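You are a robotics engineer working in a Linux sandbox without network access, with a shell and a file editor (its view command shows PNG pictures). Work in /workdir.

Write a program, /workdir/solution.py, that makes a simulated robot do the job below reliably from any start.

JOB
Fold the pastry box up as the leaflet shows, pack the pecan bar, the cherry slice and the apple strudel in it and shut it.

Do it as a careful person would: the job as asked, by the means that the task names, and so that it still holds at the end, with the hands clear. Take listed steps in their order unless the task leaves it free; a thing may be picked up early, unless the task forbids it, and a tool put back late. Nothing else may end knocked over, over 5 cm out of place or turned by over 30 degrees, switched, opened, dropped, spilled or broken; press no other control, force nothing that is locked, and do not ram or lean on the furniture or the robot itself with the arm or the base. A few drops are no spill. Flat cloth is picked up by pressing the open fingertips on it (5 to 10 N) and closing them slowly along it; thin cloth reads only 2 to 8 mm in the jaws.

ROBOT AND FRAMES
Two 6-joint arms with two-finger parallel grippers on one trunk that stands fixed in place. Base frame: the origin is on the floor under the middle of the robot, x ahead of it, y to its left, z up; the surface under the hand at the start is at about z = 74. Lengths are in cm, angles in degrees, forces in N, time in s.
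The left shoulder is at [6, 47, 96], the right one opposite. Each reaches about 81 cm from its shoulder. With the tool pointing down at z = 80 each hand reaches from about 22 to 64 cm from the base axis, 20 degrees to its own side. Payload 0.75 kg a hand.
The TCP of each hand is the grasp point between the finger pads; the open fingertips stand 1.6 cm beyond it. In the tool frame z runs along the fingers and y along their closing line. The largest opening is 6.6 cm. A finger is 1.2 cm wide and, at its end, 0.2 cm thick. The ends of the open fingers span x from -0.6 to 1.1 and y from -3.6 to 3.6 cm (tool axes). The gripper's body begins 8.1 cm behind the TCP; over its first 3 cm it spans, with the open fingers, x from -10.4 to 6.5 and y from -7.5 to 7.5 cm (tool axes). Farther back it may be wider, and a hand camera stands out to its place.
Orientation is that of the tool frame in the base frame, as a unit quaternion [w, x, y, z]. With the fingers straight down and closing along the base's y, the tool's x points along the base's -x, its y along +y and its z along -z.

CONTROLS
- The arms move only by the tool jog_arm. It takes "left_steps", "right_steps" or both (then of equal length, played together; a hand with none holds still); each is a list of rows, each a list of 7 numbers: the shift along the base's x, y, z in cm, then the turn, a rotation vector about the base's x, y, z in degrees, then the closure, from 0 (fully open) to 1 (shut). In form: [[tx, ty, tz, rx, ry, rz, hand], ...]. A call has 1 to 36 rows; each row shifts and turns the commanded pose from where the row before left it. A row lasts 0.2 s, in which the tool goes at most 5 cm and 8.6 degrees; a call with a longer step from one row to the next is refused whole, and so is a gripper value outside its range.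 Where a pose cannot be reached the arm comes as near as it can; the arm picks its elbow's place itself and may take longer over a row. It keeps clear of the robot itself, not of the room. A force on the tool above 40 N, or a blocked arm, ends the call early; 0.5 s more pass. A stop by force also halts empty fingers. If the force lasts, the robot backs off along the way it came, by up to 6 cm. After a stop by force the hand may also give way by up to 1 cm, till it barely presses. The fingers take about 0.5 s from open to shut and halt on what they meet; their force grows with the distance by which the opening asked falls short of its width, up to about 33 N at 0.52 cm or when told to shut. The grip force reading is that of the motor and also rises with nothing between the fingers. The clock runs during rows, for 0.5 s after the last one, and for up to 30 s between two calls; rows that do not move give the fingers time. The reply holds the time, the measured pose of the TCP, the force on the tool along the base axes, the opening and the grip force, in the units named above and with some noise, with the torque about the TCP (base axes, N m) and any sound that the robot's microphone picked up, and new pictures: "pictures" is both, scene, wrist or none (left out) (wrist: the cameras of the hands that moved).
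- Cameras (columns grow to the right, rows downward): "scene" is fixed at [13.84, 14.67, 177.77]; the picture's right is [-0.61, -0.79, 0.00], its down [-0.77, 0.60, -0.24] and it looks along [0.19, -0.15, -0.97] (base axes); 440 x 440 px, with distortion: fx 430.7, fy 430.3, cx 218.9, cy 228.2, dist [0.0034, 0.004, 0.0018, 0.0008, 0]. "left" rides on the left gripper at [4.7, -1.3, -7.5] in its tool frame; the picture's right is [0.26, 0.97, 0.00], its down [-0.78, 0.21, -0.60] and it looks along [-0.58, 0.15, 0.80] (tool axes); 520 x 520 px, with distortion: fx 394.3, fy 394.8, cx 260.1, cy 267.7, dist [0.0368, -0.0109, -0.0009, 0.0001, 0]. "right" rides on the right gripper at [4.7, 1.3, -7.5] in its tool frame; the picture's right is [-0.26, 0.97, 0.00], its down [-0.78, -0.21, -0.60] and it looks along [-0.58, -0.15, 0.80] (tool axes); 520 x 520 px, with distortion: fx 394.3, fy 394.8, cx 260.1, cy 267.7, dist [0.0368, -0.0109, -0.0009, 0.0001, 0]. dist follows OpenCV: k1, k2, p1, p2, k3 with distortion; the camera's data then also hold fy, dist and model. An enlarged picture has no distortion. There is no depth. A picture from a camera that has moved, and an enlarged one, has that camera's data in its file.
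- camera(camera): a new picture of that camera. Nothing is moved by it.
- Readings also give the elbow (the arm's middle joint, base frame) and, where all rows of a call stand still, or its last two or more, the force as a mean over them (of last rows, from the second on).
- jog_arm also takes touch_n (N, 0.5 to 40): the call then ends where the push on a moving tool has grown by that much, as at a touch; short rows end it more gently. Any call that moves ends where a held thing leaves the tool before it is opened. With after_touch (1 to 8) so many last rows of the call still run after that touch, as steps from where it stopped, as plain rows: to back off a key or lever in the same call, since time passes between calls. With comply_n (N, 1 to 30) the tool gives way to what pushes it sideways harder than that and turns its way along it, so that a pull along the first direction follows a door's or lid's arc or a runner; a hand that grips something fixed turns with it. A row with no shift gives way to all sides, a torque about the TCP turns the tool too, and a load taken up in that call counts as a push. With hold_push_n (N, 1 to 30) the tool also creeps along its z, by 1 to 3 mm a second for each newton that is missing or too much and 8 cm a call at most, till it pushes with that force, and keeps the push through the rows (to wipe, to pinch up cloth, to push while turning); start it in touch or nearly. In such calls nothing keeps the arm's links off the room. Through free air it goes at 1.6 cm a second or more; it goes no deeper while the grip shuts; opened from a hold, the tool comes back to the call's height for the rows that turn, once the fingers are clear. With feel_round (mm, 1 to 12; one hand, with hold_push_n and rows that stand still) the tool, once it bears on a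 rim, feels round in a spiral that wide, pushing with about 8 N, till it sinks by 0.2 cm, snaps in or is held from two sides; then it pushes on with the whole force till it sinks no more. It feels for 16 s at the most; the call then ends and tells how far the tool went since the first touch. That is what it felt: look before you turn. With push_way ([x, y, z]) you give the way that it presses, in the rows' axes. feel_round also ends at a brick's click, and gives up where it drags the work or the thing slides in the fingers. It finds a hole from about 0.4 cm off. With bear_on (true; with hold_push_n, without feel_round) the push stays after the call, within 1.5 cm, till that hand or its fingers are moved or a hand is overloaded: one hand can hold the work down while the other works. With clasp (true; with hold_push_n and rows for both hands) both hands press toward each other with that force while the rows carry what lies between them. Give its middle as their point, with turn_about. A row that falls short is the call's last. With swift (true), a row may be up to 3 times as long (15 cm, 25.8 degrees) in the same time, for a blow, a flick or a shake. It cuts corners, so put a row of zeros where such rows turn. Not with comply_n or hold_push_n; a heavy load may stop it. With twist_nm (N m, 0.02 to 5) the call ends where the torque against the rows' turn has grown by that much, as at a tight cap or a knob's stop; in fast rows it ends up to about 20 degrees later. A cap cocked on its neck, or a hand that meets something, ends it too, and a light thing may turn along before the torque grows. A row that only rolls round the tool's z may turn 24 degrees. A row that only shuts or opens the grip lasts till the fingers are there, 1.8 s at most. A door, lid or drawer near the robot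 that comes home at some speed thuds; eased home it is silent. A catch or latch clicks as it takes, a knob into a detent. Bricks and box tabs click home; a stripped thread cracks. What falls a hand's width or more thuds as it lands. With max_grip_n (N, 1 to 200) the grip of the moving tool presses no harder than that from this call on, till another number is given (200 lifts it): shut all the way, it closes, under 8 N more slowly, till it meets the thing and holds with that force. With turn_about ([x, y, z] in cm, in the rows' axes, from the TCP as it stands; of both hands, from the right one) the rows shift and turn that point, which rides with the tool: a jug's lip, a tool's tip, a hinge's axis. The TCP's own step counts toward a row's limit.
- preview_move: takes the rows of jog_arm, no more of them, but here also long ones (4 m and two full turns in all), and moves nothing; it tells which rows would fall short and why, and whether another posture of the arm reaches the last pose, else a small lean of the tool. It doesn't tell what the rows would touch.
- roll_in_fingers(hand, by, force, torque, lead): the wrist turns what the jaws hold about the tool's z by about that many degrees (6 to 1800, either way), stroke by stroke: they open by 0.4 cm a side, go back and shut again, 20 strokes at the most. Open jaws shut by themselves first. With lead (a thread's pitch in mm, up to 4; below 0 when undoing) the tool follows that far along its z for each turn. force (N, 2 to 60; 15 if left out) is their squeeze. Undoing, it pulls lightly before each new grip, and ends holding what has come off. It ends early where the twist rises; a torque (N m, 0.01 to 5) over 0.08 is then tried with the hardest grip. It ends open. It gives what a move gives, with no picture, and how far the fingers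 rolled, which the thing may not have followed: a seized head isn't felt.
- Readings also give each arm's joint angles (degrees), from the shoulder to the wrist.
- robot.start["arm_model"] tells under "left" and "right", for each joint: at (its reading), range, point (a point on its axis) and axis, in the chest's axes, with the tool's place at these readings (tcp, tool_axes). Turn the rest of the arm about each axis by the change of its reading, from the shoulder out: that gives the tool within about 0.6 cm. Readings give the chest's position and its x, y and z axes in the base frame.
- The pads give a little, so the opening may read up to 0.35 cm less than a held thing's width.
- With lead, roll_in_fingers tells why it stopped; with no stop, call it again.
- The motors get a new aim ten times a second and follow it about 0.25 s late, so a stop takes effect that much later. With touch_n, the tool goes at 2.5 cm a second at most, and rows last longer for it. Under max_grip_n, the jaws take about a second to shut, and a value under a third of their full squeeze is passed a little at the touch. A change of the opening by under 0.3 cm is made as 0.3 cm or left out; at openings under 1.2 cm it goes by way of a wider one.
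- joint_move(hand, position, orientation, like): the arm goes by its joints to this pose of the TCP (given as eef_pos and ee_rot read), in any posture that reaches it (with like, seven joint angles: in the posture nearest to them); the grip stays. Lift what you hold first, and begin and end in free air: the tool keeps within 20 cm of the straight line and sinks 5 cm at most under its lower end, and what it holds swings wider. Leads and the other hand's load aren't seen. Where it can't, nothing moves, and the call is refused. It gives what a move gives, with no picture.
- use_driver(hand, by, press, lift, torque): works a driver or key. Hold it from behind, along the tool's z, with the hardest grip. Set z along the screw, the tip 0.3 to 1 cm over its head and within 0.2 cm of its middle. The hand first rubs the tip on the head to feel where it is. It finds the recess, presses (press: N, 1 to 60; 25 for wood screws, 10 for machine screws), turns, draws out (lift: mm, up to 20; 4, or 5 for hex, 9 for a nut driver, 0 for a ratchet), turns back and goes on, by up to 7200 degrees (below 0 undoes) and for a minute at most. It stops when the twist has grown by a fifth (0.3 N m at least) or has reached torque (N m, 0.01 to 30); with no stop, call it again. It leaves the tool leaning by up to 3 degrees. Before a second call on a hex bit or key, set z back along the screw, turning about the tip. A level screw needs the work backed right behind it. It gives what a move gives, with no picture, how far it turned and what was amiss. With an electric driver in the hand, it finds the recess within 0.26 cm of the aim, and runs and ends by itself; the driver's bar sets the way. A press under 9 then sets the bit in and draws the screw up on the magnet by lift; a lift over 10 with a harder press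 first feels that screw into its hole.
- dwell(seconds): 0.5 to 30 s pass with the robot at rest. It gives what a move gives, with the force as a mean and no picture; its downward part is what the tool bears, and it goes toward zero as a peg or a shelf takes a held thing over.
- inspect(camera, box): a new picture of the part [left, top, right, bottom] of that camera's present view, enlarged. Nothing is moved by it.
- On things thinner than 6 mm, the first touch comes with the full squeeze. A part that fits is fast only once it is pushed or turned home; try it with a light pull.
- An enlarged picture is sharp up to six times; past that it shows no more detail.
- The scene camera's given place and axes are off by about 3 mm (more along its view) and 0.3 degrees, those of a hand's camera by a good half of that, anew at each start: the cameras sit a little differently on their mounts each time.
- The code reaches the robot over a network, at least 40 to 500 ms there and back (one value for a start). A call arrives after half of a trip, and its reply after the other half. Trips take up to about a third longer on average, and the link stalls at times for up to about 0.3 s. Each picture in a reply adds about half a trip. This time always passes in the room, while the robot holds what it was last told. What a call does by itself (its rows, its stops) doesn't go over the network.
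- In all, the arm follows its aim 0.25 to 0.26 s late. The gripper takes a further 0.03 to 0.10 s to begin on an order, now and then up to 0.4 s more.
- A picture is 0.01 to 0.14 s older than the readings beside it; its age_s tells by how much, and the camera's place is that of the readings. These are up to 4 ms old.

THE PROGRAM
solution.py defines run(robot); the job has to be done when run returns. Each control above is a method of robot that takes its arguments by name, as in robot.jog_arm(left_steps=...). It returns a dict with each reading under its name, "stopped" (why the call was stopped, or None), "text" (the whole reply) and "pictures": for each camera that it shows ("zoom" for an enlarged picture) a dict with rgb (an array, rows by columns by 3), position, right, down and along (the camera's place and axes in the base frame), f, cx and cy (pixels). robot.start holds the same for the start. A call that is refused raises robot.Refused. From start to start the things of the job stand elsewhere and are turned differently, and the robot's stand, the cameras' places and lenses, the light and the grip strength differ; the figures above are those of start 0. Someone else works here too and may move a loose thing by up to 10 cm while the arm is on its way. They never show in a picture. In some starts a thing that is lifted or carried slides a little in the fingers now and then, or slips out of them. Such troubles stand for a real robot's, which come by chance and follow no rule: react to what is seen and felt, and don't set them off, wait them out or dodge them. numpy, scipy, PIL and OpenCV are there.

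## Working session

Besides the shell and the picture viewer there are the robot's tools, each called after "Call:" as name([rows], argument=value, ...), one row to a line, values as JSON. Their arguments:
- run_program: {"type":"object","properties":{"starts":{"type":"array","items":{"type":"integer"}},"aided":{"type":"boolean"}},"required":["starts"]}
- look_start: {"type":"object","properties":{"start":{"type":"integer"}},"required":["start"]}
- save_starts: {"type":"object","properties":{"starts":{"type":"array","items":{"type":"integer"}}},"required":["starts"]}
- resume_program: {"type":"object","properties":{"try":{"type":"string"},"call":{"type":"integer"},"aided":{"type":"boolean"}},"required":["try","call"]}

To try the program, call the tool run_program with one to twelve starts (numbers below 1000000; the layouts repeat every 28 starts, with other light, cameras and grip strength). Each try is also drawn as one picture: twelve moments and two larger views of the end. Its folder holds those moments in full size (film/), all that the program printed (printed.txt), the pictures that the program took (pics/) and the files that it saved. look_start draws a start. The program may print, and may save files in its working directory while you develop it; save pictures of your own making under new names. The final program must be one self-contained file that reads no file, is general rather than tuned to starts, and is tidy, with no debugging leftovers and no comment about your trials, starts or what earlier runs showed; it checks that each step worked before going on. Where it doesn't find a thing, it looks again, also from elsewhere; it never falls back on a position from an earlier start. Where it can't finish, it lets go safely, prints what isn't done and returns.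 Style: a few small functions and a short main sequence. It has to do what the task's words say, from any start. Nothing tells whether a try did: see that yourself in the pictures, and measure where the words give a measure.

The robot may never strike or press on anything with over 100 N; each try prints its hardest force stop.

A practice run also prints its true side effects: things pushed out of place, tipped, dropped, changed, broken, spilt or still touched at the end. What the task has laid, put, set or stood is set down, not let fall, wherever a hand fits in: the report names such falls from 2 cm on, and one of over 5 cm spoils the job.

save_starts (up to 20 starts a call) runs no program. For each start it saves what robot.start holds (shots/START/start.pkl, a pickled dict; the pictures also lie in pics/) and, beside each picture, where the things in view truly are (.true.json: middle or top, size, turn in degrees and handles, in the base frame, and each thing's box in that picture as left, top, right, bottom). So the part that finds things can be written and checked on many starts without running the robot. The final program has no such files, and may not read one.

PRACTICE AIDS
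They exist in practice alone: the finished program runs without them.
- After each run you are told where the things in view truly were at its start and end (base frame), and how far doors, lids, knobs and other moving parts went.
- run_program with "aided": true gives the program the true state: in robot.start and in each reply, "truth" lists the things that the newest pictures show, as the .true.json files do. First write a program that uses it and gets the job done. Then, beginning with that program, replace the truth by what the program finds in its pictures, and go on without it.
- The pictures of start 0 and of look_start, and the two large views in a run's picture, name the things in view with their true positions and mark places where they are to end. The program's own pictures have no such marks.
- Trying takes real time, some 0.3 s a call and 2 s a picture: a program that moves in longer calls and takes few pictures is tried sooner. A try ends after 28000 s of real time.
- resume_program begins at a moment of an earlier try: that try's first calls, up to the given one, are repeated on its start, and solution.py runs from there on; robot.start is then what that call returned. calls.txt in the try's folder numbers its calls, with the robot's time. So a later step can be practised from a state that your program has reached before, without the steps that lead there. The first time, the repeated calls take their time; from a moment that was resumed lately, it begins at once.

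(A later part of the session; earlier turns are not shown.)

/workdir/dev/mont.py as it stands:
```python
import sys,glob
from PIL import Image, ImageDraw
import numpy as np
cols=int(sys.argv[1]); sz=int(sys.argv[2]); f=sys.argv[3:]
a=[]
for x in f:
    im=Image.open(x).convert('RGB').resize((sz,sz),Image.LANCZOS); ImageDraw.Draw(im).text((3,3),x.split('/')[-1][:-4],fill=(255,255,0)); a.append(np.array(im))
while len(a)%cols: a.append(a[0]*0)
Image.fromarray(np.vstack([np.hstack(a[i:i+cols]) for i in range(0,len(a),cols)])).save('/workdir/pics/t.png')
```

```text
truly, at the start (base frame, cm): pastry box middle [41.4, 11.9, 74.1], turned -32.0 degrees; pecan bar middle [54.4, -28.5, 75.6], turned -166.0 degrees; pastry box inside top [41.5, 12.0, 74.3], turned -32.0 degrees; cherry slice middle [47.3, -30.4, 75.5], turned -166.0 degrees; apple strudel middle [40.1, -32.3, 75.8], turned -168.0 degrees; baking tray middle [47.3, -30.4, 74.5], turned -165.0 degrees; pastry box front wall middle [35.5, 2.4, 74.1], turned to -0.0 degrees (shut 90.0, open 0.0); pastry box wall top middle [34.2, 0.2, 74.1], turned to -0.0 degrees (shut 90.0, open 0.0); pastry box left front ear middle [26.3, 7.8, 74.1], turned to -0.0 degrees (shut 90.0, open 0.0); pastry box inner wall middle [32.8, -2.0, 74.1], turned to -0.0 degrees (shut 90.0, open 0.0); pastry box left side middle [32.3, 17.5, 74.1], turned to 0.0 degrees (shut 90.0, open 0.0); pastry box right front ear middle [44.5, -3.4, 74.1], turned to -0.0 degrees (shut 90.0, open 0.0); pastry box right side middle [50.5, 6.3, 74.1], turned to 0.0 degrees (shut 90.0, open 0.0); pastry box back wall middle [47.3, 21.4, 74.1], turned to -0.0 degrees (shut 90.0, open 0.0); pastry box left back ear middle [38.2, 26.9, 74.1], turned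 to 0.0 degrees (shut 90.0, open 0.0); pastry box right back ear middle [56.3, 15.8, 74.1], turned to 0.0 degrees (shut 90.0, open 0.0)
truly, at the end (base frame, cm): pastry box middle [41.9, 2.6, 74.1], turned 1.0 degrees; pastry box inside top [41.9, 2.7, 74.3], turned 1.0 degrees; baking tray middle [47.3, -30.4, 74.5], turned -165.0 degrees; pastry box back wall middle [41.7, 11.4, 76.4], turned to 90.7 degrees (shut 90.0, open 0.0); pastry box wall top middle [42.0, -6.0, 78.7], turned to 86.6 degrees (shut 90.0, open 0.0); pastry box front wall middle [42.0, -6.4, 76.4], turned to 89.4 degrees (shut 90.0, open 0.0); pastry box inner wall middle [42.0, -5.7, 76.5], turned to 92.5 degrees (shut 90.0, open 0.0); pastry box left lid wing middle [33.8, 2.6, 76.6], turned to 87.6 degrees (shut 90.0, open 0.0); pastry box lid middle [41.9, 3.0, 78.3], turned to 91.6 degrees (shut 90.0, open 0.0); pastry box left side middle [33.5, 2.4, 76.4], turned to 89.6 degrees (shut 90.0, open 0.0); pastry box lid flap middle [42.0, -5.1, 76.2], turned to 96.9 degrees (shut 90.0, open 0.0); pastry box right lid wing middle [49.9, 2.9, 76.6], turned to 87.6 degrees (shut 90.0, open 0.0)
truly, parts that move: pastry box front wall turns from 90 (shut) to 0 (open) degrees: -0 at the start, -0.1 to 92.1 on the way, 89.4 at the end; pastry box wall top turns from 90 (shut) to 0 (open) degrees: -0 at the start, -0 to 88.1 on the way, 86.6 at the end; pastry box left front ear turns from 90 (shut) to 0 (open) degrees: -0 at the start, -1.4 to 172 on the way, 89.6 at the end; pastry box inner wall turns from 90 (shut) to 0 (open) degrees: -0 at the start, -0.1 to 122.6 on the way, 92.5 at the end; pastry box left side turns from 90 (shut) to 0 (open) degrees: 0 at the start, 0 to 131.3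 on the way, 89.6 at the end; pastry box right front ear turns from 90 (shut) to 0 (open) degrees: -0 at the start, -1.3 to 172 on the way, 89.6 at the end; pastry box right side turns from 90 (shut) to 0 (open) degrees: 0 at the start, 0 to 129.8 on the way, 89.6 at the end; pastry box back wall turns from 90 (shut) to 0 (open) degrees: -0 at the start, -1.4 to 90.9 on the way, 90.7 at the end
The box is folded, packed and shut.

start 146: the program ran to its end; ended at 1567 s after 867 calls; force stops 0; side effects: none; picture: runs/116_start146/film.png
truly, at the start (base frame, cm): pastry box middle [31.8, 20.1, 74.1], turned 21.0 degrees; pecan bar middle [31.6, -18.7, 75.6], turned 11.0 degrees; pastry box inside top [31.8, 20.3, 74.3], turned 21.0 degrees; cherry slice middle [38.9, -17.2, 75.5], turned 11.0 degrees; apple strudel middle [46.1, -15.7, 75.8], turned 9.0 degrees; baking tray middle [38.9, -17.2, 74.5], turned 12.0 degrees; pastry box front wall middle [35.8, 9.7, 74.1], turned to -0.0 degrees (shut 90.0, open 0.0); pastry box wall top middle [36.7, 7.2, 74.1], turned to -0.0 degrees (shut 90.0, open 0.0); pastry box inner wall middle [37.6, 4.9, 74.1], turned to -0.0 degrees (shut 90.0, open 0.0); pastry box left front ear middle [25.9, 5.6, 74.1], turned to -0.0 degrees (shut 90.0, open 0.0); pastry box left side middle [21.9, 16.3, 74.1], turned to 0.0 degrees (shut 90.0, open 0.0); pastry box right front ear middle [45.8, 13.2, 74.1], turned to -0.0 degrees (shut 90.0, open 0.0); pastry box right side middle [41.8, 23.9, 74.1], turned to 0.0 degrees (shut 90.0, open 0.0); pastry box back wall middle [27.8, 30.6, 74.1], turned to -0.0 degrees (shut 90.0, open 0.0); pastry box left back ear middle [17.9, 26.7, 74.1], turned to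 0.0 degrees (shut 90.0, open 0.0); pastry box right back ear middle [37.8, 34.3, 74.1], turned to 0.0 degrees (shut 90.0, open 0.0)
truly, at the end (base frame, cm): pastry box middle [42.6, 2.8, 74.1], turned -5.0 degrees; pastry box inside top [42.7, 3.0, 74.3], turned -5.0 degrees; baking tray middle [38.9, -17.2, 74.5], turned 12.0 degrees; pastry box left back ear middle [37.5, 11.4, 76.4], turned to 100.1 degrees (shut 90.0, open 0.0); pastry box back wall middle [43.4, 11.6, 76.4], turned to 90.9 degrees (shut 90.0, open 0.0); pastry box wall top middle [41.9, -5.8, 78.7], turned to 86.5 degrees (shut 90.0, open 0.0); pastry box left lid wing middle [34.7, 3.7, 76.6], turned to 87.6 degrees (shut 90.0, open 0.0); pastry box left side middle [34.3, 3.6, 76.4], turned to 89.7 degrees (shut 90.0, open 0.0); pastry box front wall middle [41.8, -6.1, 76.4], turned to 89.4 degrees (shut 90.0, open 0.0); pastry box inner wall middle [41.9, -5.4, 76.5], turned to 92.5 degrees (shut 90.0, open 0.0); pastry box lid middle [42.7, 3.2, 78.3], turned to 91.4 degrees (shut 90.0, open 0.0); pastry box lid flap middle [41.9, -5.0, 76.2], turned to 92.8 degrees (shut 90.0, open 0.0)
truly, parts that move: pastry box front wall turns from 90 (shut) to 0 (open) degrees: -0 at the start, -0.1 to 91.5 on the way, 89.4 at the end; pastry box wall top turns from 90 (shut) to 0 (open) degrees: -0 at the start, -0 to 87.9 on the way, 86.5 at the end; pastry box inner wall turns from 90 (shut) to 0 (open) degrees: -0 at the start, -0 to 124.7 on the way, 92.5 at the end; pastry box left front ear turns from 90 (shut) to 0 (open) degrees: -0 at the start, -1.4 to 172 on the way, 89.6 at the end; pastry box left side turns from 90 (shut) to 0 (open) degrees: 0 at the start, 0 to 134.7 on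 the way, 89.7 at the end; pastry box right front ear turns from 90 (shut) to 0 (open) degrees: -0 at the start, -3.8 to 172 on the way, 89.6 at the end; pastry box right side turns from 90 (shut) to 0 (open) degrees: 0 at the start, 0 to 136.3 on the way, 89.7 at the end; pastry box back wall turns from 90 (shut) to 0 (open) degrees: -0 at the start, -1.4 to 91.2 on the way, 90.9 at the end
The box is folded, packed and shut.

start 147: the program ran to its end; ended at 1633 s after 934 calls; force stops 0; side effects: none; picture: runs/116_start147/film.png
truly, at the start (base frame, cm): pastry box middle [50.9, 16.6, 74.1], turned 3.0 degrees; pecan bar middle [55.7, -25.0, 75.6], turned 57.0 degrees; pastry box inside top [50.9, 16.8, 74.3], turned 3.0 degrees; cherry slice middle [59.7, -18.8, 75.5], turned 57.0 degrees; apple strudel middle [63.7, -12.6, 75.8], turned 55.0 degrees; pastry box left side middle [40.2, 15.9, 74.1], turned to 0.0 degrees (shut 90.0, open 0.0); pastry box left front ear middle [40.9, 4.5, 74.1], turned to -0.0 degrees (shut 90.0, open 0.0); pastry box left back ear middle [39.6, 27.0, 74.1], turned to 0.0 degrees (shut 90.0, open 0.0); pastry box front wall middle [51.6, 5.4, 74.1], turned to -0.0 degrees (shut 90.0, open 0.0); pastry box wall top middle [51.7, 2.8, 74.1], turned to -0.0 degrees (shut 90.0, open 0.0); pastry box back wall middle [50.2, 27.7, 74.1], turned to -0.0 degrees (shut 90.0, open 0.0); pastry box inner wall middle [51.9, 0.3, 74.1], turned to -0.0 degrees (shut 90.0, open 0.0); pastry box left lid wing middle [39.9, 38.1, 74.1], turned to 0.0 degrees (shut 90.0, open 0.0); pastry box right side middle [61.5, 17.2, 74.1], turned to 0.0 degrees (shut 90.0, open 0.0); pastry box lid middle [49.6, 38.4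, 74.1], turned to 0.0 degrees (shut 90.0, open 0.0); pastry box right front ear middle [62.2, 5.8, 74.1], turned to -0.0 degrees (shut 90.0, open 0.0)
truly, at the end (base frame, cm): pastry box middle [40.8, 3.0, 74.1], turned -4.0 degrees; pastry box inside top [40.8, 3.2, 74.3], turned -4.0 degrees; pastry box left back ear middle [35.4, 11.5, 76.4], turned to 98.4 degrees (shut 90.0, open 0.0); pastry box back wall middle [41.3, 11.8, 76.4], turned to 90.8 degrees (shut 90.0, open 0.0); pastry box wall top middle [40.2, -5.6, 78.7], turned to 87.2 degrees (shut 90.0, open 0.0); pastry box front wall middle [40.2, -5.9, 76.4], turned to 89.3 degrees (shut 90.0, open 0.0); pastry box left lid wing middle [32.8, 3.7, 76.6], turned to 87.6 degrees (shut 90.0, open 0.0); pastry box inner wall middle [40.3, -5.2, 76.5], turned to 91.9 degrees (shut 90.0, open 0.0); pastry box left side middle [32.4, 3.5, 76.4], turned to 89.7 degrees (shut 90.0, open 0.0); pastry box lid middle [40.8, 3.4, 78.3], turned to 91.4 degrees (shut 90.0, open 0.0); baking tray middle [59.7, -18.8, 74.5], turned 57.0 degrees; pastry box right lid wing middle [48.8, 2.7, 76.6], turned to 87.6 degrees (shut 90.0, open 0.0)
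truly, parts that move: pastry box left side turns from 90 (shut) to 0 (open) degrees: 0 at the start, 0 to 134.7 on the way, 89.7 at the end; pastry box left front ear turns from 90 (shut) to 0 (open) degrees: -0 at the start, -1 to 172 on the way, 89.6 at the end; pastry box left back ear turns from 90 (shut) to 0 (open) degrees: 0 at the start, -0.9 to 172 on the way, 98.4 at the end; pastry box front wall turns from 90 (shut) to 0 (open) degrees: -0 at the start, -0.1 to 90.7 on the way, 89.3 at the end; pastry box wall top turns from 90 (shut) to 0 (open) degrees: -0 at the start, -0 to 88.2 on the way, 87.2 at the end; pastry box back wall turns from 90 (shut) to 0 (open) degrees: -0 at the start, -1.4 to 91 on the way, 90.8 at the end; pastry box inner wall turns from 90 (shut) to 0 (open) degrees: -0 at the start, -0 to 121.8 on the way, 91.9 at the end; pastry box left lid wing turns from 90 (shut) to 0 (open) degrees: 0 at the start, 0 to 158.1 on the way, 87.6 at the end
The box is folded, packed and shut.
```

```bash
cd /workdir/dev; cat src/75_lid.py; ls ../runs/116_start138/ ../runs/116_start138/pics | head -30; tail -20 ../runs/116_start138/calls.txt
```

```text
# ---------------------------------------------------------------- the lid
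AJAR = [{'back': back, 'lid': lid, 'right wing': 88 if lid > 60 else 65}
        for back, lid in ((0, 0), (16, 0), (35, 28), (52, 54), (88, 72), (90, 91))]
# The arguments of lid_pose: till the back wall stands, round the lid's edge, and till both wings are in.
UPRIGHT = ((8, 0, 20, 58), (16, 0, 12, 58), (40, 5, 11, 58), (52, 14, 10, 56), (60, 24, 9, 54), (66, 28, 5, 52),
           (72, 30, 3.5, 50), (80, 32, 3.5, 48))
ROUND = ((4, 45), (4, 43, 15, 11), (4, 41, 22, 19, 5.9), (4, 40, 24, 26, 5.1))
WINGS_IN = ((40, 4.2, 36, 24, 29, 5.1), (50, 4.5, 36, 24, 30, 5.1), (60, 5, 36, 23, 30, 5.1), (64, 6, 38, 14, 18, 5.8),
            (68, 7.5, 42, 0, 0, 5), (74, 9, 45, 0, 0, 2))


def wing_pose(box, back=0.0):
    """The pose in which the fingers have the left wing at the angle at which it enters the box and rubs on its side."""
    X, Y, _ = box.R.T
    R = frame(-UP * cosd(40) - Y * sind(40), X)
    R = rv(0.85 * back * X) @ rv(-5 * Y) @ (R if R[2, 0] < 0 else R @ Rz(180))
    box = box.bent({'back': back, 'lid': back / 20, 'left wing': 85})
    return put(fingertip(), box.point([-9.4, 22.4, THICK / 2], 'left wing'), R)


def raise_lid(cell):
    """Bends the lid up by its left wing, so that a finger fits under it."""
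    arm, (p, R) = cell.left, wing_pose(cell.box)
    travel(arm, p + 6 * UP, R, height=TABLE + 9)
    arm.set_opening(3.5, 0, max_grip_n=8)
    arm.move(p + 0.2 * UP, R, step=1)
    arm.settle(0.12, 4)
    arm.set_opening(0, 4)
    if not 0.1 < arm.read('opening') < 0.7:
        raise Trouble('the left wing is not between the fingers')
    arm.follow([wing_pose(cell.box, back) for back in np.linspace(8, 80, 10)], step=1, turn=3)
    arm.set_opening(4)
    lift_off(arm, 4)


def guard_pose(cell, opening):
    """The right hand's lower fingertip on the front wall; the upper one guides the flap in as it opens."""
    point, Y = cell.at(0, -8.3, 5), cell.box.R[:, 1]
    R = leaning(cell.right, point, Y, -Y, 45)
    return put(fingertip(-np.sign(R[2, 1]), opening), point, R)


def hold_front(cell):
    """The right hand holds the box down by its front wall; the left one then looks at the lid."""
    for _ in range(3):
        p, R = guard_pose(cell, 0)
        press_on(cell.right, p + R @ fingertip(), R, 18)
        inspect(cell, cell.left, 0, 20, 36)
        x, y, z = cell.right.tip()
        if abs(x) < 1.5 and -8.85 < y < -7.6 and 4.4 < z < 5.8:
            return
        lift_off(cell.right)
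    raise Trouble('the box cannot be held down')


def lid_pose(arm, back, lid, u, tilt, aside=0, roll=0, opening=OPEN):
    """One fingertip on the lid's outer face, u from its crease. Leaning aside and rolling take the other
    round the lid's edge to the right wing."""
    box = arm.cell.box.bent({'back': back, 'lid': lid})
    X, along = box.R[:, 0], box.frames()['lid'][0][:, 1]
    R = rv(-aside * along) @ rv(-tilt * X) @ leaning(arm, box.p, X, -X, 0) @ Rz(roll)
    return *put(fingertip(-np.sign(R[:, 1] @ X), opening), box.point([3.8, 13.4 + u, -0.35], 'lid'), R), opening


def way_to_wing(arm):
    """The poses that lead behind the lid, push the back wall upright and take the right wing."""
    back, lid = arm.cell.box.angles['back'], arm.cell.box.angles['lid']
    if lid < 42:
        return [lid_pose(arm, *station) for station in UPRIGHT] + [lid_pose(arm, 91, 25, *hand) for hand in ROUND]
    return [lid_pose(arm, back, lid, *hand) for hand in ROUND] + [lid_pose(arm, 85, 40, 2.5, *ROUND[-1][1:])]


def push_lid(arm, lid, *hand):
    """Pushes the lid on to this angle, the harder the more the hand lags, and makes up for its giving way sideways."""
    p, R, opening = lid_pose(arm, 91, lid, *hand)
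    X, inward = arm.cell.box.R[:, 0], arm.cell.box.R @ [0, -cosd(lid), -sind(lid)]
    for force in range(3, 16, 3):
        aside = np.clip((arm.pose()[0] - arm.goal()[0]) @ X - 0.6, 0, 1)
        arm.follow([(p - aside * X, R, opening)], step=0.5, turn=3, load=force * inward)
        if (p - arm.pose()[0]) @ inward < 0.5:
            return
    raise Trouble('the lid is stuck')


def shut_lid(cell):
    """The right hand holds the box; the left one pushes the lid over and holds the springy right wing in."""
    arm, guard, Y = cell.left, cell.right, cell.box.R[:, 1]
    hold_front(cell)
    if cell.box.angles['back'] < 10:
        raise_lid(cell)
        cell.mark('raised')  #dev
    poses = way_to_wing(arm)
    travel(arm, poses[0][0] + 15 * UP + 3 * Y, poses[0][1], height=arm.goal()[0][2])
    arm.set_opening(OPEN, 0, max_grip_n=SQUEEZE)
    arm.follow(poses[:-3], step=1.2, turn=3)
    arm.follow(poses[-3:], step=0.5, turn=3, load=-3 * Y)
    for station in WINGS_IN:
        push_lid(arm, *station)
    guard.follow([(*guard_pose(cell, 1.2), 1.2)], step=0.2, rest=2)
    push_lid(arm, 81, 10.2, 45, 0, 0, 0.2)
    p, R = guard.goal()
    guard.push(np.zeros(3))
    guard.move(p + 1.5 * (UP - Y), R, step=0.3)
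    arm.follow([lid_pose(arm, 90, 90, 12, 45, 0, 0, 0.2)], step=0.3, rest=3, load=-10 * UP)
    guard.move(p + 8 * (UP - Y), R, step=0.7)  # only now, for a box that is not held down may cling to the fingertip
    lift_off(arm, 14)


def is_shut(cell):
    """Looks with each hand at how the lid stands."""
    for arm, y in ((cell.left, 8), (cell.right, 0)):
        park(arm.other())
        inspect(cell, arm, 0, y, 36, maybe=AJAR)
    return cell.box.angles['back'] > 83 and cell.box.angles['back'] + cell.box.angles['lid'] > 175
../runs/116_start138/:
calls.txt
film
film.png
pics
printed.txt
solution.py

../runs/116_start138/pics:
000_left.json
000_left.png
000_right.json
000_right.png
000_scene.json
000_scene.png
003_left.json
003_left.png
006_left.json
006_left.png
011_right.json
011_right.png
013_right.json
013_right.png
016_right.json
016_right.png
018_right.json
018_right.png
036_left.json
036_left.png
053_left.json
885 1478.5 s jog_arm
886 1481.2 s jog_arm
887 1481.2 s camera
888 1482.8 s jog_arm
889 1484.4 s jog_arm
890 1485.3 s jog_arm
891 1486.9 s jog_arm
892 1487.7 s jog_arm
893 1489.5 s jog_arm
894 1490.3 s jog_arm
895 1492.2 s jog_arm
896 1493.6 s jog_arm
897 1493.7 s camera
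898 1496.9 s jog_arm
899 1499.7 s jog_arm
900 1499.8 s camera
901 1504.7 s jog_arm
902 1507.5 s jog_arm
903 1507.6 s camera
904 1512.4 s jog_arm
```

View /workdir/runs/116_start138/film.png

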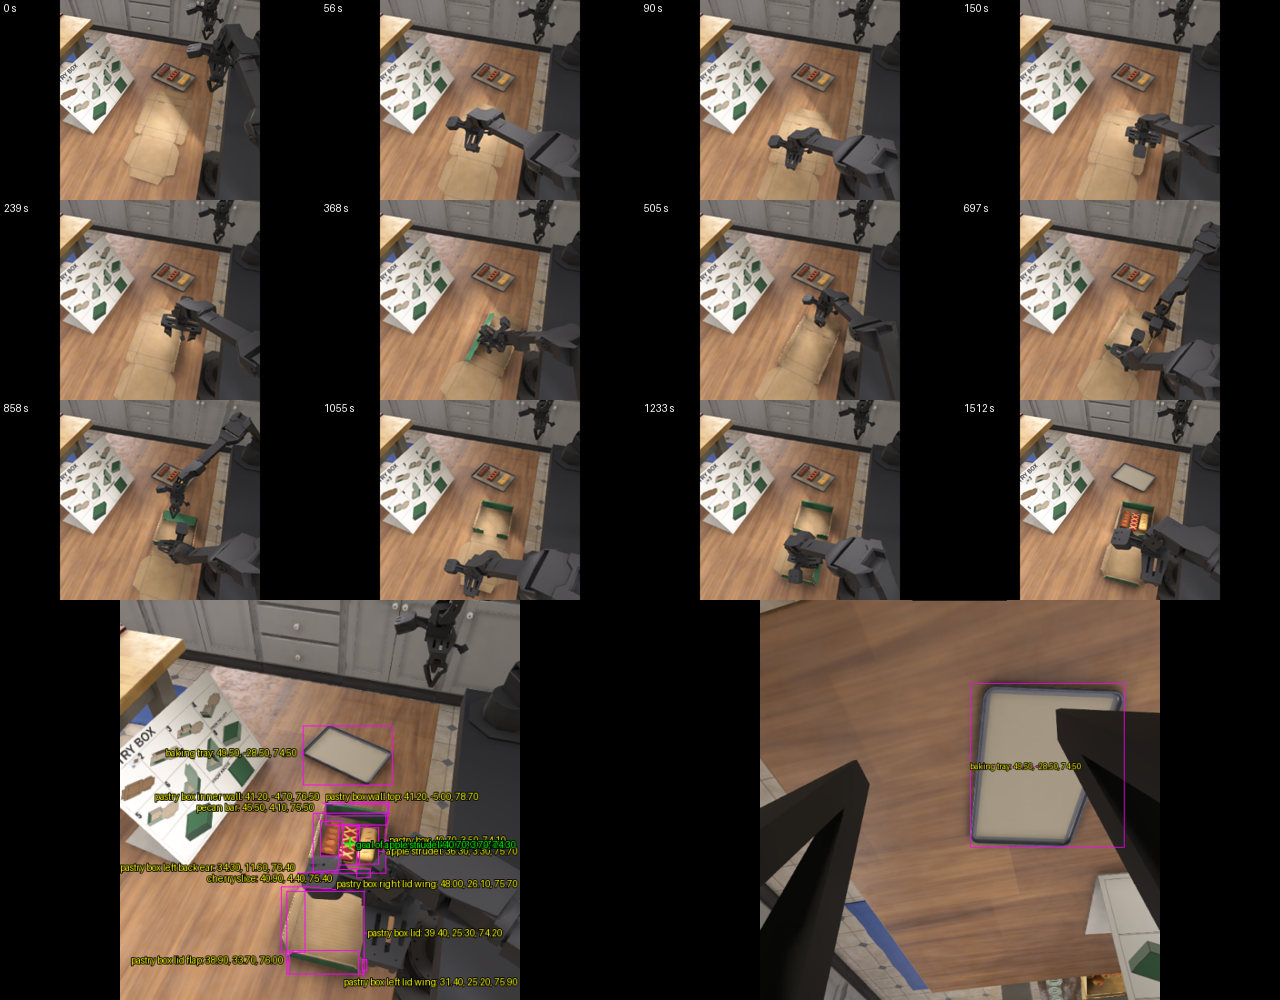

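```bash
cd /workdir/dev; cat src/20_vis.py; cat src/40_fold.py
```

```text
# ---------------------------------------------------------------- the box and how it is seen
THICK = 0.3


def symmetric(half):
    return half + [(-x, y) for x, y in half[::-1]]


def box_panels():
    """name: (parent, point on its crease, crease axis, outline), all on the flat blank."""
    tab = [(2.9, -18.4), (3.1, -18.7), (6.15, -18.7), (6.35, -18.4)]
    panels = {
        'base': (None, (0, 0), (1, 0), symmetric([(8.4, -8.9), (8.4, 8.9)])),
        'front': ('base', (0, -8.9), (-1, 0), symmetric([(8.55, -13.4), (8.55, -8.9)])),
        'top': ('front', (0, -13.4), (-1, 0), symmetric([(8.15, -14.1), (8.15, -13.4)])),
        'inner': ('top', (0, -14.1), (-1, 0), symmetric(tab + [(7.85, -18.4), (8.1, -14.1)])),
        'back': ('base', (0, 8.9), (1, 0), symmetric([(8.4, 8.9), (8.4, 13.4)])),
        'lid': ('back', (0, 13.4), (1, 0), symmetric([(7.95, 13.4), (7.95, 30.2)])),
        'flap': ('lid', (0, 30.2), (1, 0), symmetric([(7.5, 30.2), (6.3, 33.9)]))}
    wing = [(7.95, 14.05), (8.7, 14.2), (9.9, 14.8), (10.85, 15.7), (11.45, 16.85), (11.65, 18.1),
            (11.65, 28.1), (7.95, 29.5)]
    for s, name in ((-1, 'left'), (1, 'right')):
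        def flip(points):
            return [(s * x, y) for x, y in points][::s]
        panels[name] = ('base', (s * 8.4, 0), (0, -s),
                        flip([(8.4, -8.6), (12.9, -8.6), (12.9, 8.6), (8.4, 8.6)]))
        panels[name + ' front ear'] = (name, (0, -8.6), (-1, 0), flip(
            [(8.73, -14.4), (11.72, -14.4), (12.72, -12.4), (12.72, -8.6), (8.73, -8.6)]))
        panels[name + ' back ear'] = (name, (0, 8.6), (1, 0), flip(
            [(8.73, 8.6), (12.72, 8.6), (12.72, 11.8), (11.72, 13.8), (8.73, 13.8)]))
        panels[name + ' wing'] = ('lid', (s * 7.95, 0), (0, -s), flip(wing))
    return panels


PANELS = box_panels()
NAMES = list(PANELS)
CREASES = NAMES[1:]
SLOTS = [[(x0, -8.45), (x0, -8.0), (x1, -8.0), (x1, -8.45)] for x0, x1 in ((-6.45, -2.8), (2.8, 6.45))]


def chart_cells(points):
    return (np.asarray(points)[..., :2] + (14, 20)) * 40


def draw_chart():
    chart = np.full((2240, 1120), 255, np.uint8)
    for i, name in enumerate(NAMES):
        cv2.fillPoly(chart, [np.int32(chart_cells(PANELS[name][3]))], i)
    return chart


CHART = draw_chart()


def panel_at(points):
    cell = np.clip(np.nan_to_num(chart_cells(points)), 0, (1119, 2239)).astype(int)
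    return CHART[cell[..., 1], cell[..., 0]]


def rim_samples(step=0.25):
    """Points along all rims: panel, place, outward normal, panel on the other side (or 255)."""
    rows = []
    for i, outline in [(i, PANELS[n][3]) for i, n in enumerate(NAMES)] + [(0, s) for s in SLOTS]:
        outline = np.array(outline, float)
        for a, b in zip(outline, np.roll(outline, -1, 0)):
            n = max(1, int(np.linalg.norm(b - a) / step))
            out = unit([b[1] - a[1], a[0] - b[0]])
            for t in (np.arange(n) + 0.5) / n:
                p = a + t * (b - a)
                other = panel_at(p + 0.08 * out)
                rows.append([i, *p, *out, 255 if other == i else other])
    rows = np.array(rows)
    return rows[:, 0].astype(int), rows[:, 1:3], rows[:, 3:5], rows[:, 5].astype(int)


RIM_PANEL, RIM_POINT, RIM_OUT, RIM_OTHER = rim_samples()


def descends(name, ancestor):
    return name is not None and (name == ancestor or descends(PANELS[name][0], ancestor))


class Box:
    """Pose of the box and the angles of its creases."""

    def __init__(self, p, R, angles=None):
        self.p, self.R = np.array(p, float), np.array(R, float)
        self.angles = dict(angles or {n: 0.0 for n in NAMES})

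    def bent(self, angles):
        return Box(self.p, self.R, {**self.angles, **angles})

    def yaw(self):
        return atand(self.R[1, 0], self.R[0, 0])

    def frames(self):
        """name: (rotation, shift) that takes a point of the flat blank to where it is now."""
        out = {}
        for name, (parent, point, axis, _) in PANELS.items():
            R, p = out[parent] if parent else (self.R, self.p)
            turn, pivot = rv(np.array([*axis, 0]) * self.angles[name]), np.array([*point, THICK / 2])
            out[name] = (R @ turn, p + R @ (pivot - turn @ pivot))
        return out

    def point(self, xyz, name='base'):
        R, p = self.frames()[name]
        return np.asarray(xyz, float) @ R.T + p

    def stepped(self, step, centre):
        """Moved by step: turn about centre (3), shift (3), then each crease."""
        turn = rv(step[:3])
        box = Box(centre + turn @ (self.p - centre) + step[3:6], turn @ self.R, self.angles)
        for name, change in zip(CREASES, step[6:]):
            box.angles[name] += change
        return box

    def edges(self, eye):
        """The edges seen from eye: points, directions, weights, panels."""
        frames = self.frames()
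        R = np.array([frames[n][0] for n in NAMES])
        p = np.array([frames[n][1] for n in NAMES])
        local_eye = np.einsum('kji,kj->ki', R, eye - p)
        view = local_eye[RIM_PANEL]
        rim_seen = ((view[:, :2] - RIM_POINT) * RIM_OUT).sum(1) > 0
        bend = np.array([self.angles[n] for n in NAMES])[np.maximum(RIM_PANEL, RIM_OTHER % 255)]
        crease = RIM_OTHER != 255
        points, weights, index = [], [], []
        for z, face_seen in ((THICK, view[:, 2] > THICK), (0.0, view[:, 2] < 0)):
            weight = np.where(face_seen != rim_seen, 1.0, 0.5 * face_seen)
            weight = np.where(crease, 0.4 * face_seen * (bend > 30), weight)
            inset = crease * (z / 2) * np.tan(np.radians(np.clip(bend, 0, 110) / 2))
            keep = np.flatnonzero(weight > 0)
            points.append(np.column_stack([RIM_POINT - inset[:, None] * RIM_OUT, np.full(len(bend), z)])[keep])
            weights.append(weight[keep])
            index.append(keep)
        points, weights, index = map(np.concatenate, (points, weights, index))
        panel = RIM_PANEL[index]
        along = np.column_stack([-RIM_OUT[index, 1], RIM_OUT[index, 0], 0 * index])
        points = np.einsum('nij,nj->ni', R[panel], points) + p[panel]
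        along = np.einsum('nij,nj->ni', R[panel], along)
        seen = np.ones(len(points), bool)
        for k in range(len(NAMES)):
            local = (points - p[k]) @ R[k]
            face = THICK if local_eye[k, 2] > THICK / 2 else 0.0
            t = (face - local[:, 2]) / (local_eye[k, 2] - local[:, 2] + 1e-9)
            hit = local + t[:, None] * (local_eye[k] - local)
            seen &= ~((t > 0.004) & (t < 1) & (panel_at(hit) == k) & (panel != k))
        return points[seen], along[seen], weights[seen], panel[seen]

    def motions(self, points, panel, centre):
        """How the points move with each entry of a step."""
        rad, frames = np.pi / 180, self.frames()
        columns = [rad * np.cross(e, points - centre) for e in np.eye(3)]
        columns += [np.tile(e, (len(points), 1)) for e in np.eye(3)]
        for name in CREASES:
            _, point, axis, _ = PANELS[name]
            R, p = frames[name]
            carried = np.array([descends(n, name) for n in NAMES])[panel]
            columns.append(rad * carried[:, None] * np.cross(R @ [*axis, 0], points - R @ [*point, THICK / 2] - p))
        return np.stack(columns, -1)


def finger_corners(side, opening):
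    return np.array([(x, side * (opening / 2 + y), z) for z, xs, ys in
                     ((1.6, (-0.07, 0.9), (0, 0.2)), (-6.2, (-1.7, 2.5), (0, 3.5))) for x in xs for y in ys])


class View:
    """An undistorted picture with its camera, and maps of how edge-like each pixel is.

    What lies behind the hidden things, each given by its corners, is left out."""
    TURNS = 12

    def __init__(self, picture, eye, axes, hidden):
        self.eye, self.axes = eye, axes
        self.f = np.array([picture['f'], picture.get('fy', picture['f'])])
        self.c = np.array([picture['cx'], picture['cy']])
        K = np.array([[self.f[0], 0, self.c[0]], [0, self.f[1], self.c[1]], [0, 0, 1]])
        dist = np.array(picture.get('dist', np.zeros(5)), float)
        self.rgb = cv2.undistort(np.ascontiguousarray(picture['rgb'], np.uint8), K, dist)
        self.size = np.array(self.rgb.shape[1::-1])
        self.clear = np.zeros(self.rgb.shape[:2], np.uint8)
        self.clear[8:-8, 6:-6] = 1
        for corners in hidden:
            mask = cv2.fillConvexPoly(np.zeros_like(self.clear), cv2.convexHull(np.int32(self.pixels(corners))), 1)
            self.clear[cv2.dilate(mask, np.ones((23, 23))) > 0] = 0
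        self.tensor = self.edge_tensor()
        self.maps = {}

    def pixels(self, points):
        q = (np.asarray(points, float) - self.eye) @ self.axes
        return q[..., :2] / np.maximum(q[..., 2:], 0.3) * self.f + self.c

    def edge_tensor(self):
        log = np.log(cv2.GaussianBlur(np.float32(self.rgb), (0, 0), 0.9) + 12)
        r, g, b = cv2.split(log)
        xx = yy = xy = 0
        for channel in ((r + g + b) / 3, 3.5 * (r - g), 1.5 * (g - b)):
            dx, dy = (cv2.Sobel(channel, cv2.CV_32F, i, 1 - i, scale=1 / 8) for i in (1, 0))
            xx, yy, xy = xx + dx * dx, yy + dy * dy, xy + dx * dy
        return np.dstack([xx - yy, 2 * xy, xx + yy]) * self.clear[..., None]

    def edge_maps(self, blur):
        """For each direction of an edge's normal, how near each pixel is to such an edge (0 to 1)."""
        if blur not in self.maps:
            shrink = max(1, blur // 2)
            maps = []
            for a in np.arange(self.TURNS) * 2 * np.pi / self.TURNS:
                m = self.tensor @ np.float32([np.cos(a), np.sin(a), -0.4]) / 0.6
                m = np.maximum(m, 0) / (self.tensor[..., 2] + 0.035 ** 2)
                m = cv2.dilate(cv2.blur(m, (3, 3)), np.ones((shrink + 1 - shrink % 2,) * 2))[::shrink, ::shrink]
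                maps.append(cv2.GaussianBlur(m, (0, 0), 0.6 * blur / shrink))
            maps = np.array(maps)
            maps[:, [0, -1]] = maps[:, :, [0, -1]] = 0
            self.maps[blur] = maps, shrink
        return self.maps[blur]

    def linearised(self, box, centre, margin=0):
        """Pixels of the box's edges, their normals, weights and how they move with a step."""
        points, along, weight, panel = box.edges(self.eye)
        uv = self.pixels(points)
        keep = ((points - self.eye) @ self.axes[:, 2] > 2) & (uv > -margin).all(1) & (uv < self.size + margin).all(1)
        if not margin:
            cell = np.clip(uv, 0, self.size - 1).astype(int)
            keep &= self.clear[cell[:, 1], cell[:, 0]] > 0
        points, along, weight, panel, uv = (a[keep] for a in (points, along, weight, panel, uv))
        q = (points - self.eye) @ self.axes
        project = (self.axes.T[None, :2] - (q[:, :2] / q[:, 2:])[..., None] * self.axes[:, 2]) \
            * (self.f / q[:, 2:])[..., None]
        tangent = np.einsum('nij,nj->ni', project, along)
        length = np.linalg.norm(tangent, axis=1) + 1e-9
        normal = np.column_stack([-tangent[:, 1], tangent[:, 0]]) / length[:, None]
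        return uv, normal, weight * np.sqrt(length / 25), project @ box.motions(points, panel, centre)


def search(view, box, centre, prior, blurs, rng):
    """The step, drawn from ever narrower clouds, that lays the box's edges best on the picture's."""
    mean, cov, stiffness = np.zeros(len(prior)), prior, np.linalg.inv(prior)
    for blur in blurs:
        uv, normal, weight, moves = view.linearised(box.stepped(mean, centre), centre, 4 * blur)
        if len(uv) < 10:
            break
        pick = rng.permutation(len(uv))[:260]
        weight = weight[pick] * len(uv) / len(pick)
        maps, shrink = view.edge_maps(blur)
        turn = np.round(atand(normal[pick, 1], normal[pick, 0]) / 180 * View.TURNS).astype(int) % View.TURNS
        base, flat = mean, np.float32(moves[pick].transpose(2, 1, 0).reshape(len(mean), -1))
        for count in (2500, 800, 800):
            steps = rng.multivariate_normal(mean, cov, count, method='cholesky')
            cell = ((np.float32(steps - base) @ flat).reshape(count, 2, -1) + np.float32(uv[pick].T)) / shrink + 0.5
            u, v = (np.clip(cell[:, i], 0, maps.shape[2 - i] - 1).astype(np.int32) for i in (0, 1))
            score = maps[turn, v, u] @ weight - 0.7 * ((steps @ stiffness) * steps).sum(1)
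            best = steps[np.argsort(-score)[:40]]
            mean, cov = best.mean(0), 0.9 * np.cov(best.T) + 0.25 * cov
    return mean


def polish(view, box, centre, prior, step):
    """Least squares on the nearest edges: the step, its covariance, and the points' support and weight."""
    stiffness = np.linalg.inv(prior)
    for reach in (7, 5, 4, 3, 3):
        uv, normal, weight, moves = view.linearised(box.stepped(step, centre), centre)
        if len(uv) < 10:
            return step, prior, 0 * weight, weight
        offsets = np.arange(-reach, reach + 0.1, 0.5)
        at = np.float32(uv[:, None] + offsets[:, None] * normal[:, None])
        tensor = cv2.remap(view.tensor, at[..., 0], at[..., 1], cv2.INTER_LINEAR)
        nx, ny = normal.T
        power = np.einsum('nkc,cn->nk', tensor, [nx * nx - ny * ny, 2 * nx * ny, 0 * nx - 0.4]).clip(0) / 0.6
        peak = np.zeros_like(power, bool)
        peak[:, 1:-1] = (power[:, 1:-1] >= power[:, :-2]) & (power[:, 1:-1] > power[:, 2:])
        strength = peak * power / (tensor[..., 2] + 0.025 ** 2) * np.exp(-2 * (offsets / reach) ** 2)
        miss, support = offsets[strength.argmax(1)], strength.max(1)
        J, w = np.einsum('ni,nip->np', normal, moves), 0.1 * weight * support
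        H = (J.T * w) @ J + stiffness
        step = step + np.linalg.solve(H, J.T @ (w * miss) - stiffness @ step)
    return step, np.linalg.inv(H), support, weight


def fit(view, box, centre, prior, tries=3):
    """A score, the step from this box to the one in the picture, its covariance, and the share of edges found."""
    rng, found = np.random.default_rng(0), []
    for attempt in range(tries + 1):
        step = np.zeros(len(prior))
        if attempt:
            step = search(view, box, centre, prior, (16, 8, 4, 2)[(attempt - 1) % 3:], rng)
        step, cov, support, weight = polish(view, box, centre, prior, step)
        backward = max(0, -4 - min(box.stepped(step, centre).angles.values()))
        score = (support - 0.1) @ weight - 0.7 * step @ np.linalg.solve(prior, step) - 6 * backward
        found.append((score, step, cov, support @ weight / (weight.sum() + 10)))
    view.scores = [round(f[0]) for f in found]  #dev
    return max(found, key=lambda f: f[0])


def candidates(view, box, reach, turn, count=6):
    """The likeliest places of the box within reach and turn of the given one."""
    maps, shrink = view.edge_maps(16)
    maps = maps - 0.8 * maps.mean(0)
    ticks = np.arange(-reach, reach + 0.1, 1.2)
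    shifts = np.array([(x, y, 0) for x in ticks for y in ticks])
    found = []
    for yaw in np.arange(-turn, turn + 0.1, 4):
        turned = Box(box.p, Rz(yaw) @ box.R, box.angles)
        points, along, weight, _ = (a[::7] for a in turned.edges(view.eye))
        uv = view.pixels(points + shifts[:, None])
        tangent = view.pixels(points + 0.1 * along + shifts[:, None]) - uv
        way = np.round(atand(tangent[..., 0], -tangent[..., 1]) / 180 * View.TURNS).astype(int) % View.TURNS
        u, v = (np.clip(uv[..., i] / shrink + 0.5, 0, maps.shape[2 - i] - 1).astype(int) for i in (0, 1))
        score = maps[way, v, u] @ weight
        found += [(score[i], yaw, shifts[i]) for i in np.argsort(-score)[:12]]
    best = []
    for _, yaw, shift in sorted(found, key=lambda f: -f[0]):
        if len(best) < count and all(np.linalg.norm(shift - s) + abs(yaw - y) / 3 > 4 for y, s in best):
            best.append((yaw, shift))
    return [Box(box.p + shift, Rz(yaw) @ box.R, box.angles) for yaw, shift in best]




# ---------------------------------------------------------------- looking and travelling
SAFE = TABLE + 14
AHEAD, LEFT = np.eye(3)[:2]


def homeward(arm, point):
    return unit((SHOULDER[arm.hand] - point) * [1, 1, 0])


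def drawn_in(arm, p, R):
    """The pose, drawn toward the shoulder if it lies just beyond the stretched arm."""
    poses = [(p + pull * homeward(arm, p), R) for pull in np.arange(0, 4, 0.2)]
    return next((pose for pose in poses if arm.leeway(pose) > -0.5), (p, R))


def travel(arm, p, R, height=SAFE):
    """Up, across and down to the pose."""
    p0, R0 = arm.goal()
    if p0[2] < height - 1:
        arm.move(*drawn_in(arm, np.array([*p0[:2], height]), R0))
    arm.swing(*drawn_in(arm, np.array([*p[:2], max(p[2], height)]), R))
    if p[2] < height:
        arm.move(p, R)


def leaning(arm, point, closing, toward, tilt):
    """Tool axes: leaning by tilt toward a direction, the hand's camera on the side of its shoulder."""
    R = frame(-UP * cosd(tilt) - toward * sind(tilt), closing)
    return R if np.cross(R[:, 1], -UP) @ homeward(arm, point) > 0 else R @ Rz(180)


def easiest(arm, choices, poses, ease=16, least=1):
    """The first choice whose poses are reached with ease, or else the one that comes nearest to that."""
    rooms = [min(ease, arm.leeway(*poses(choice))) for choice in choices]
    if max(rooms) < least:
        raise Trouble(f'the {arm.hand} hand cannot reach')
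    return choices[int(np.argmax(rooms))]


def posture(arm, points, closing, toward=None, least=0):
    """The most upright tool axes with which the fingertips reach all the points with ease."""
    toward = homeward(arm, points[0]) if toward is None else toward
    choices = [leaning(arm, points[0], closing, toward, tilt) for tilt in range(least, 50, 2)]
    return easiest(arm, choices, lambda R: [put(fingertip(), p + z * UP, R) for p in points for z in (0, 9)])


def overlook(point, heading, distance, lean=15):
    """A pose from which the hand's camera, turned toward heading, has the point in its clear middle."""
    R = Rz(heading) @ Ry(lean) @ frame(-UP, LEFT)
    p, R = put(np.array([4.7, 0, -7.5]) + distance * unit([-0.45, 0, 0.89]), point, R)
    return p + UP * max(0, TABLE + 11 - p[2]), R


def survey(arm, point, distance=30, veer=0):
    """Takes the open hand to where its camera has a good view of the point."""
    heading = atand(*-homeward(arm, point)[1::-1]) + veer
    views = [overlook(point, heading, distance, lean) for lean in range(15, -36, -3)]
    travel(arm, *easiest(arm, views, lambda pose: [pose], 15))
    if arm.read('opening') < OPEN - 0.4:
        arm.set_opening(OPEN)


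def park(arm):
    place = np.array([30, 34 if arm.hand == 'left' else -34, TABLE + 28])
    travel(arm, place, leaning(arm, place, LEFT, AHEAD, 0))


def find_blank(cell):
    arm = cell.left
    for place, heading in (((40, 20), -10), ((38, 22), -60), ((45, 10), 20)):
        travel(arm, *overlook([*place, TABLE], heading, 42))
        if cell.look(arm, reach=22, turn=60):
            return
    raise Trouble('the blank was not found')


def locate(cell, arm, maybe=()):
    """Updates the box from where the hand is. If it is not where it was, seeks it; then tells False."""
    cell.doubt(0.1, 0.2)
    if cell.look(arm, maybe):
        return True
    for veer in (0, -35, 35):
        survey(arm, cell.at(0, 3, 0), 38, veer)
        if cell.look(arm, maybe, reach=13, turn=32):
            return False
    raise Trouble('the box was lost from sight')


def inspect(cell, arm, x, y, distance=28, veer=0, maybe=()):
    """Looks at this part of the box."""
    for _ in range(3):
        survey(arm, cell.at(x, y, 2), distance, veer)
        if locate(cell, arm, maybe):
            return
    raise Trouble('the box cannot be made out')


def see_pastry(cell, name, point, distance, least):
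    point = np.array([*point[:2], TABLE + 1.6])
    survey(cell.right, point, distance)
    view = cell.right.view()
    if cell.wood is None:
        cell.wood = np.median(tints(view)[view.clear > 0], 0)
    return spot(view, cell.wood, name, point, distance / 2, least)


def find_pastry(cell, name, near=None):
    """Its middle and turn, seen from right above: first near the given place, then all over the table."""
    wide = [(place, 44) for place in ((43, -24), (36, -12), (53, -16), (35, -36), (53, -35), cell.box.p)]
    for least in (0.62, 0.52):
        for point, distance in wide if near is None else [(near, 28)] + wide:
            found = see_pastry(cell, name, point, distance, least)
            if found and (distance > 28 or np.linalg.norm(found[0][:2] - point[:2]) > 4):
                found = see_pastry(cell, name, found[0], 28, least)
            if found:
                return found
    raise Trouble(f'the {name} was not found')


# ---------------------------------------------------------------- moving and holding the box
def press_on(arm, point, R, force):
    """Sets the shut fingertips on the point, or on what they meet just above it, and pushes down."""
    travel(arm, *put(fingertip(), point + 8 * UP, R), height=TABLE + 11)
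    arm.set_opening(0.2, max_grip_n=SQUEEZE)
    arm.move(*put(fingertip(), point + UP, R), step=1.5)
    arm.settle(0.25)
    arm.move(*put(fingertip(), point, R), step=0.4)
    early = arm.pose()[0][2] - arm.goal()[0][2]
    if early > 0.2:
        arm.move(*put(fingertip(), point + (early - 0.05) * UP, R))
    arm.push(-force * UP)


def lift_off(arm, height=9):
    arm.push(np.zeros(3))
    p, R = arm.goal()
    arm.move(*drawn_in(arm, p + height * UP, R), step=1.5)


def clear_of_tray(cell, front, places):
    """The first of the places (x, y, yaw) at which the box, reaching this far to its front, is off the tray."""
    middle, turn = cell.tray
    tray = middle + np.array([(a, b, 0) for a in range(-12, 13) for b in range(-8, 9)]) @ Rz(turn).T
    for x, y, yaw in places:
        X, Y, _ = ((tray - [x, y, 0]) @ Rz(yaw)).T
        if not ((np.abs(X) < 13) & (Y > -front)).any():
            break
    return Box([x, y, TABLE], Rz(yaw), cell.box.angles)


def slide(cell, shift):
    """Drags the flat blank with a fingertip."""
    arm, start = cell.left, cell.at(0, 8, THICK) + 2 * unit(shift)
    R = posture(arm, [start, start + shift], LEFT)
    press_on(arm, start, R, 10)
    arm.move(arm.goal()[0] + shift, R, step=0.8, load=-10 * UP + 3 * unit(shift))
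    lift_off(arm)
    cell.box.p += shift
    cell.doubt(1.5, 6)


def carry(cell, goal):
    """Takes the box by its left side and slides it to the goal."""
    arm, box, held = cell.left, cell.box, [-11.2, 3, THICK / 2]
    start, end = box.point(held, 'left'), goal.bent({'left': 88}).point(held, 'left')
    turn = goal.R @ box.R.T
    choices = [leaning(arm, start, box.R[:, 0], box.R[:, 1], tilt) for tilt in range(0, 44, 2)]
    R = easiest(arm, choices, lambda R: [put(fingertip(), point + z * UP, S) for z in (0, 9)
                                         for point, S in ((start, R), (end, turn @ R))])
    travel(arm, *put(fingertip(), start + 8 * UP, R))
    opening = 4 if box.angles['top'] < 78 else 3
    arm.follow([(*put(fingertip(), start + 3 * UP, R), opening), put(fingertip(), start, R)], step=1)
    arm.set_opening(0, 3, max_grip_n=15)
    arm.move(*put(fingertip(), start + 0.4 * UP, R))
    arm.move(*put(fingertip(), end + 0.3 * UP, turn @ R), step=1, turn=2.5, rest=1)
    p, S = arm.goal()
    arm.set_opening(opening)
    lift_off(arm)
    box.R = S @ R.T @ box.R
    box.p += (p + S @ fingertip() - box.bent({'left': 88}).point(held, 'left')) * [1, 1, 0]
    cell.doubt(1, 3, left=2)


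def place_box(cell, goal, look_at=0):
    for _ in range(4):
        if np.linalg.norm(cell.box.p - goal.p) < 1.2 and abs(cell.box.yaw() - goal.yaw()) < 4:
            return
        carry(cell, goal)
        inspect(cell, cell.left, 0, look_at, 30)
    raise Trouble('the box does not come to where it is needed')


def pin(cell, holder):
    """Holds the base down, from the hand's own end of the box. Gives the place, in the box's frame."""
    s = 1 if holder.hand == 'left' else -1
    point = cell.at(0, 6 * s, THICK)
    toward = unit(s * cell.box.R[:, 1] + homeward(holder, point))
    press_on(holder, point, posture(holder, [point], cell.box.R[:, 0], toward, 28), 22)
    return cell.in_box_frame(point)


def hold(cell, holder, arm, y):
    """One hand holds the base down; the other then looks at its work."""
    for _ in range(3):
        place = pin(cell, holder)
        inspect(cell, arm, 0, y)
        if np.linalg.norm(holder.tip() - place) < 2.5:
            return
        lift_off(holder)
    raise Trouble('the box cannot be held down')
```

```bash
cd /workdir/dev; ls ../runs/116_start138/pics | tail -8; python3 mont.py 2 520 ../runs/116_start138/pics/900_*.png ../runs/116_start138/pics/903_*.png
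```

```text
951_right.json
951_right.png
961_right.json
961_right.png
964_left.json
964_left.png
967_right.json
967_right.pngTraceback (most recent call last):
  File "/workdir/dev/mont.py", line 7, in <module>
    im=Image.open(x).convert('RGB').resize((sz,sz),Image.LANCZOS); ImageDraw.Draw(im).text((3,3),x.split('/')[-1][:-4],fill=(255,255,0)); a.append(np.array(im))
       ~~~~~~~~~~^^^
    fp = builtins.open(filename, "rb")
FileNotFoundError: [Errno 2] No such file or directory: '../runs/116_start138/pics/903_*.png'
```

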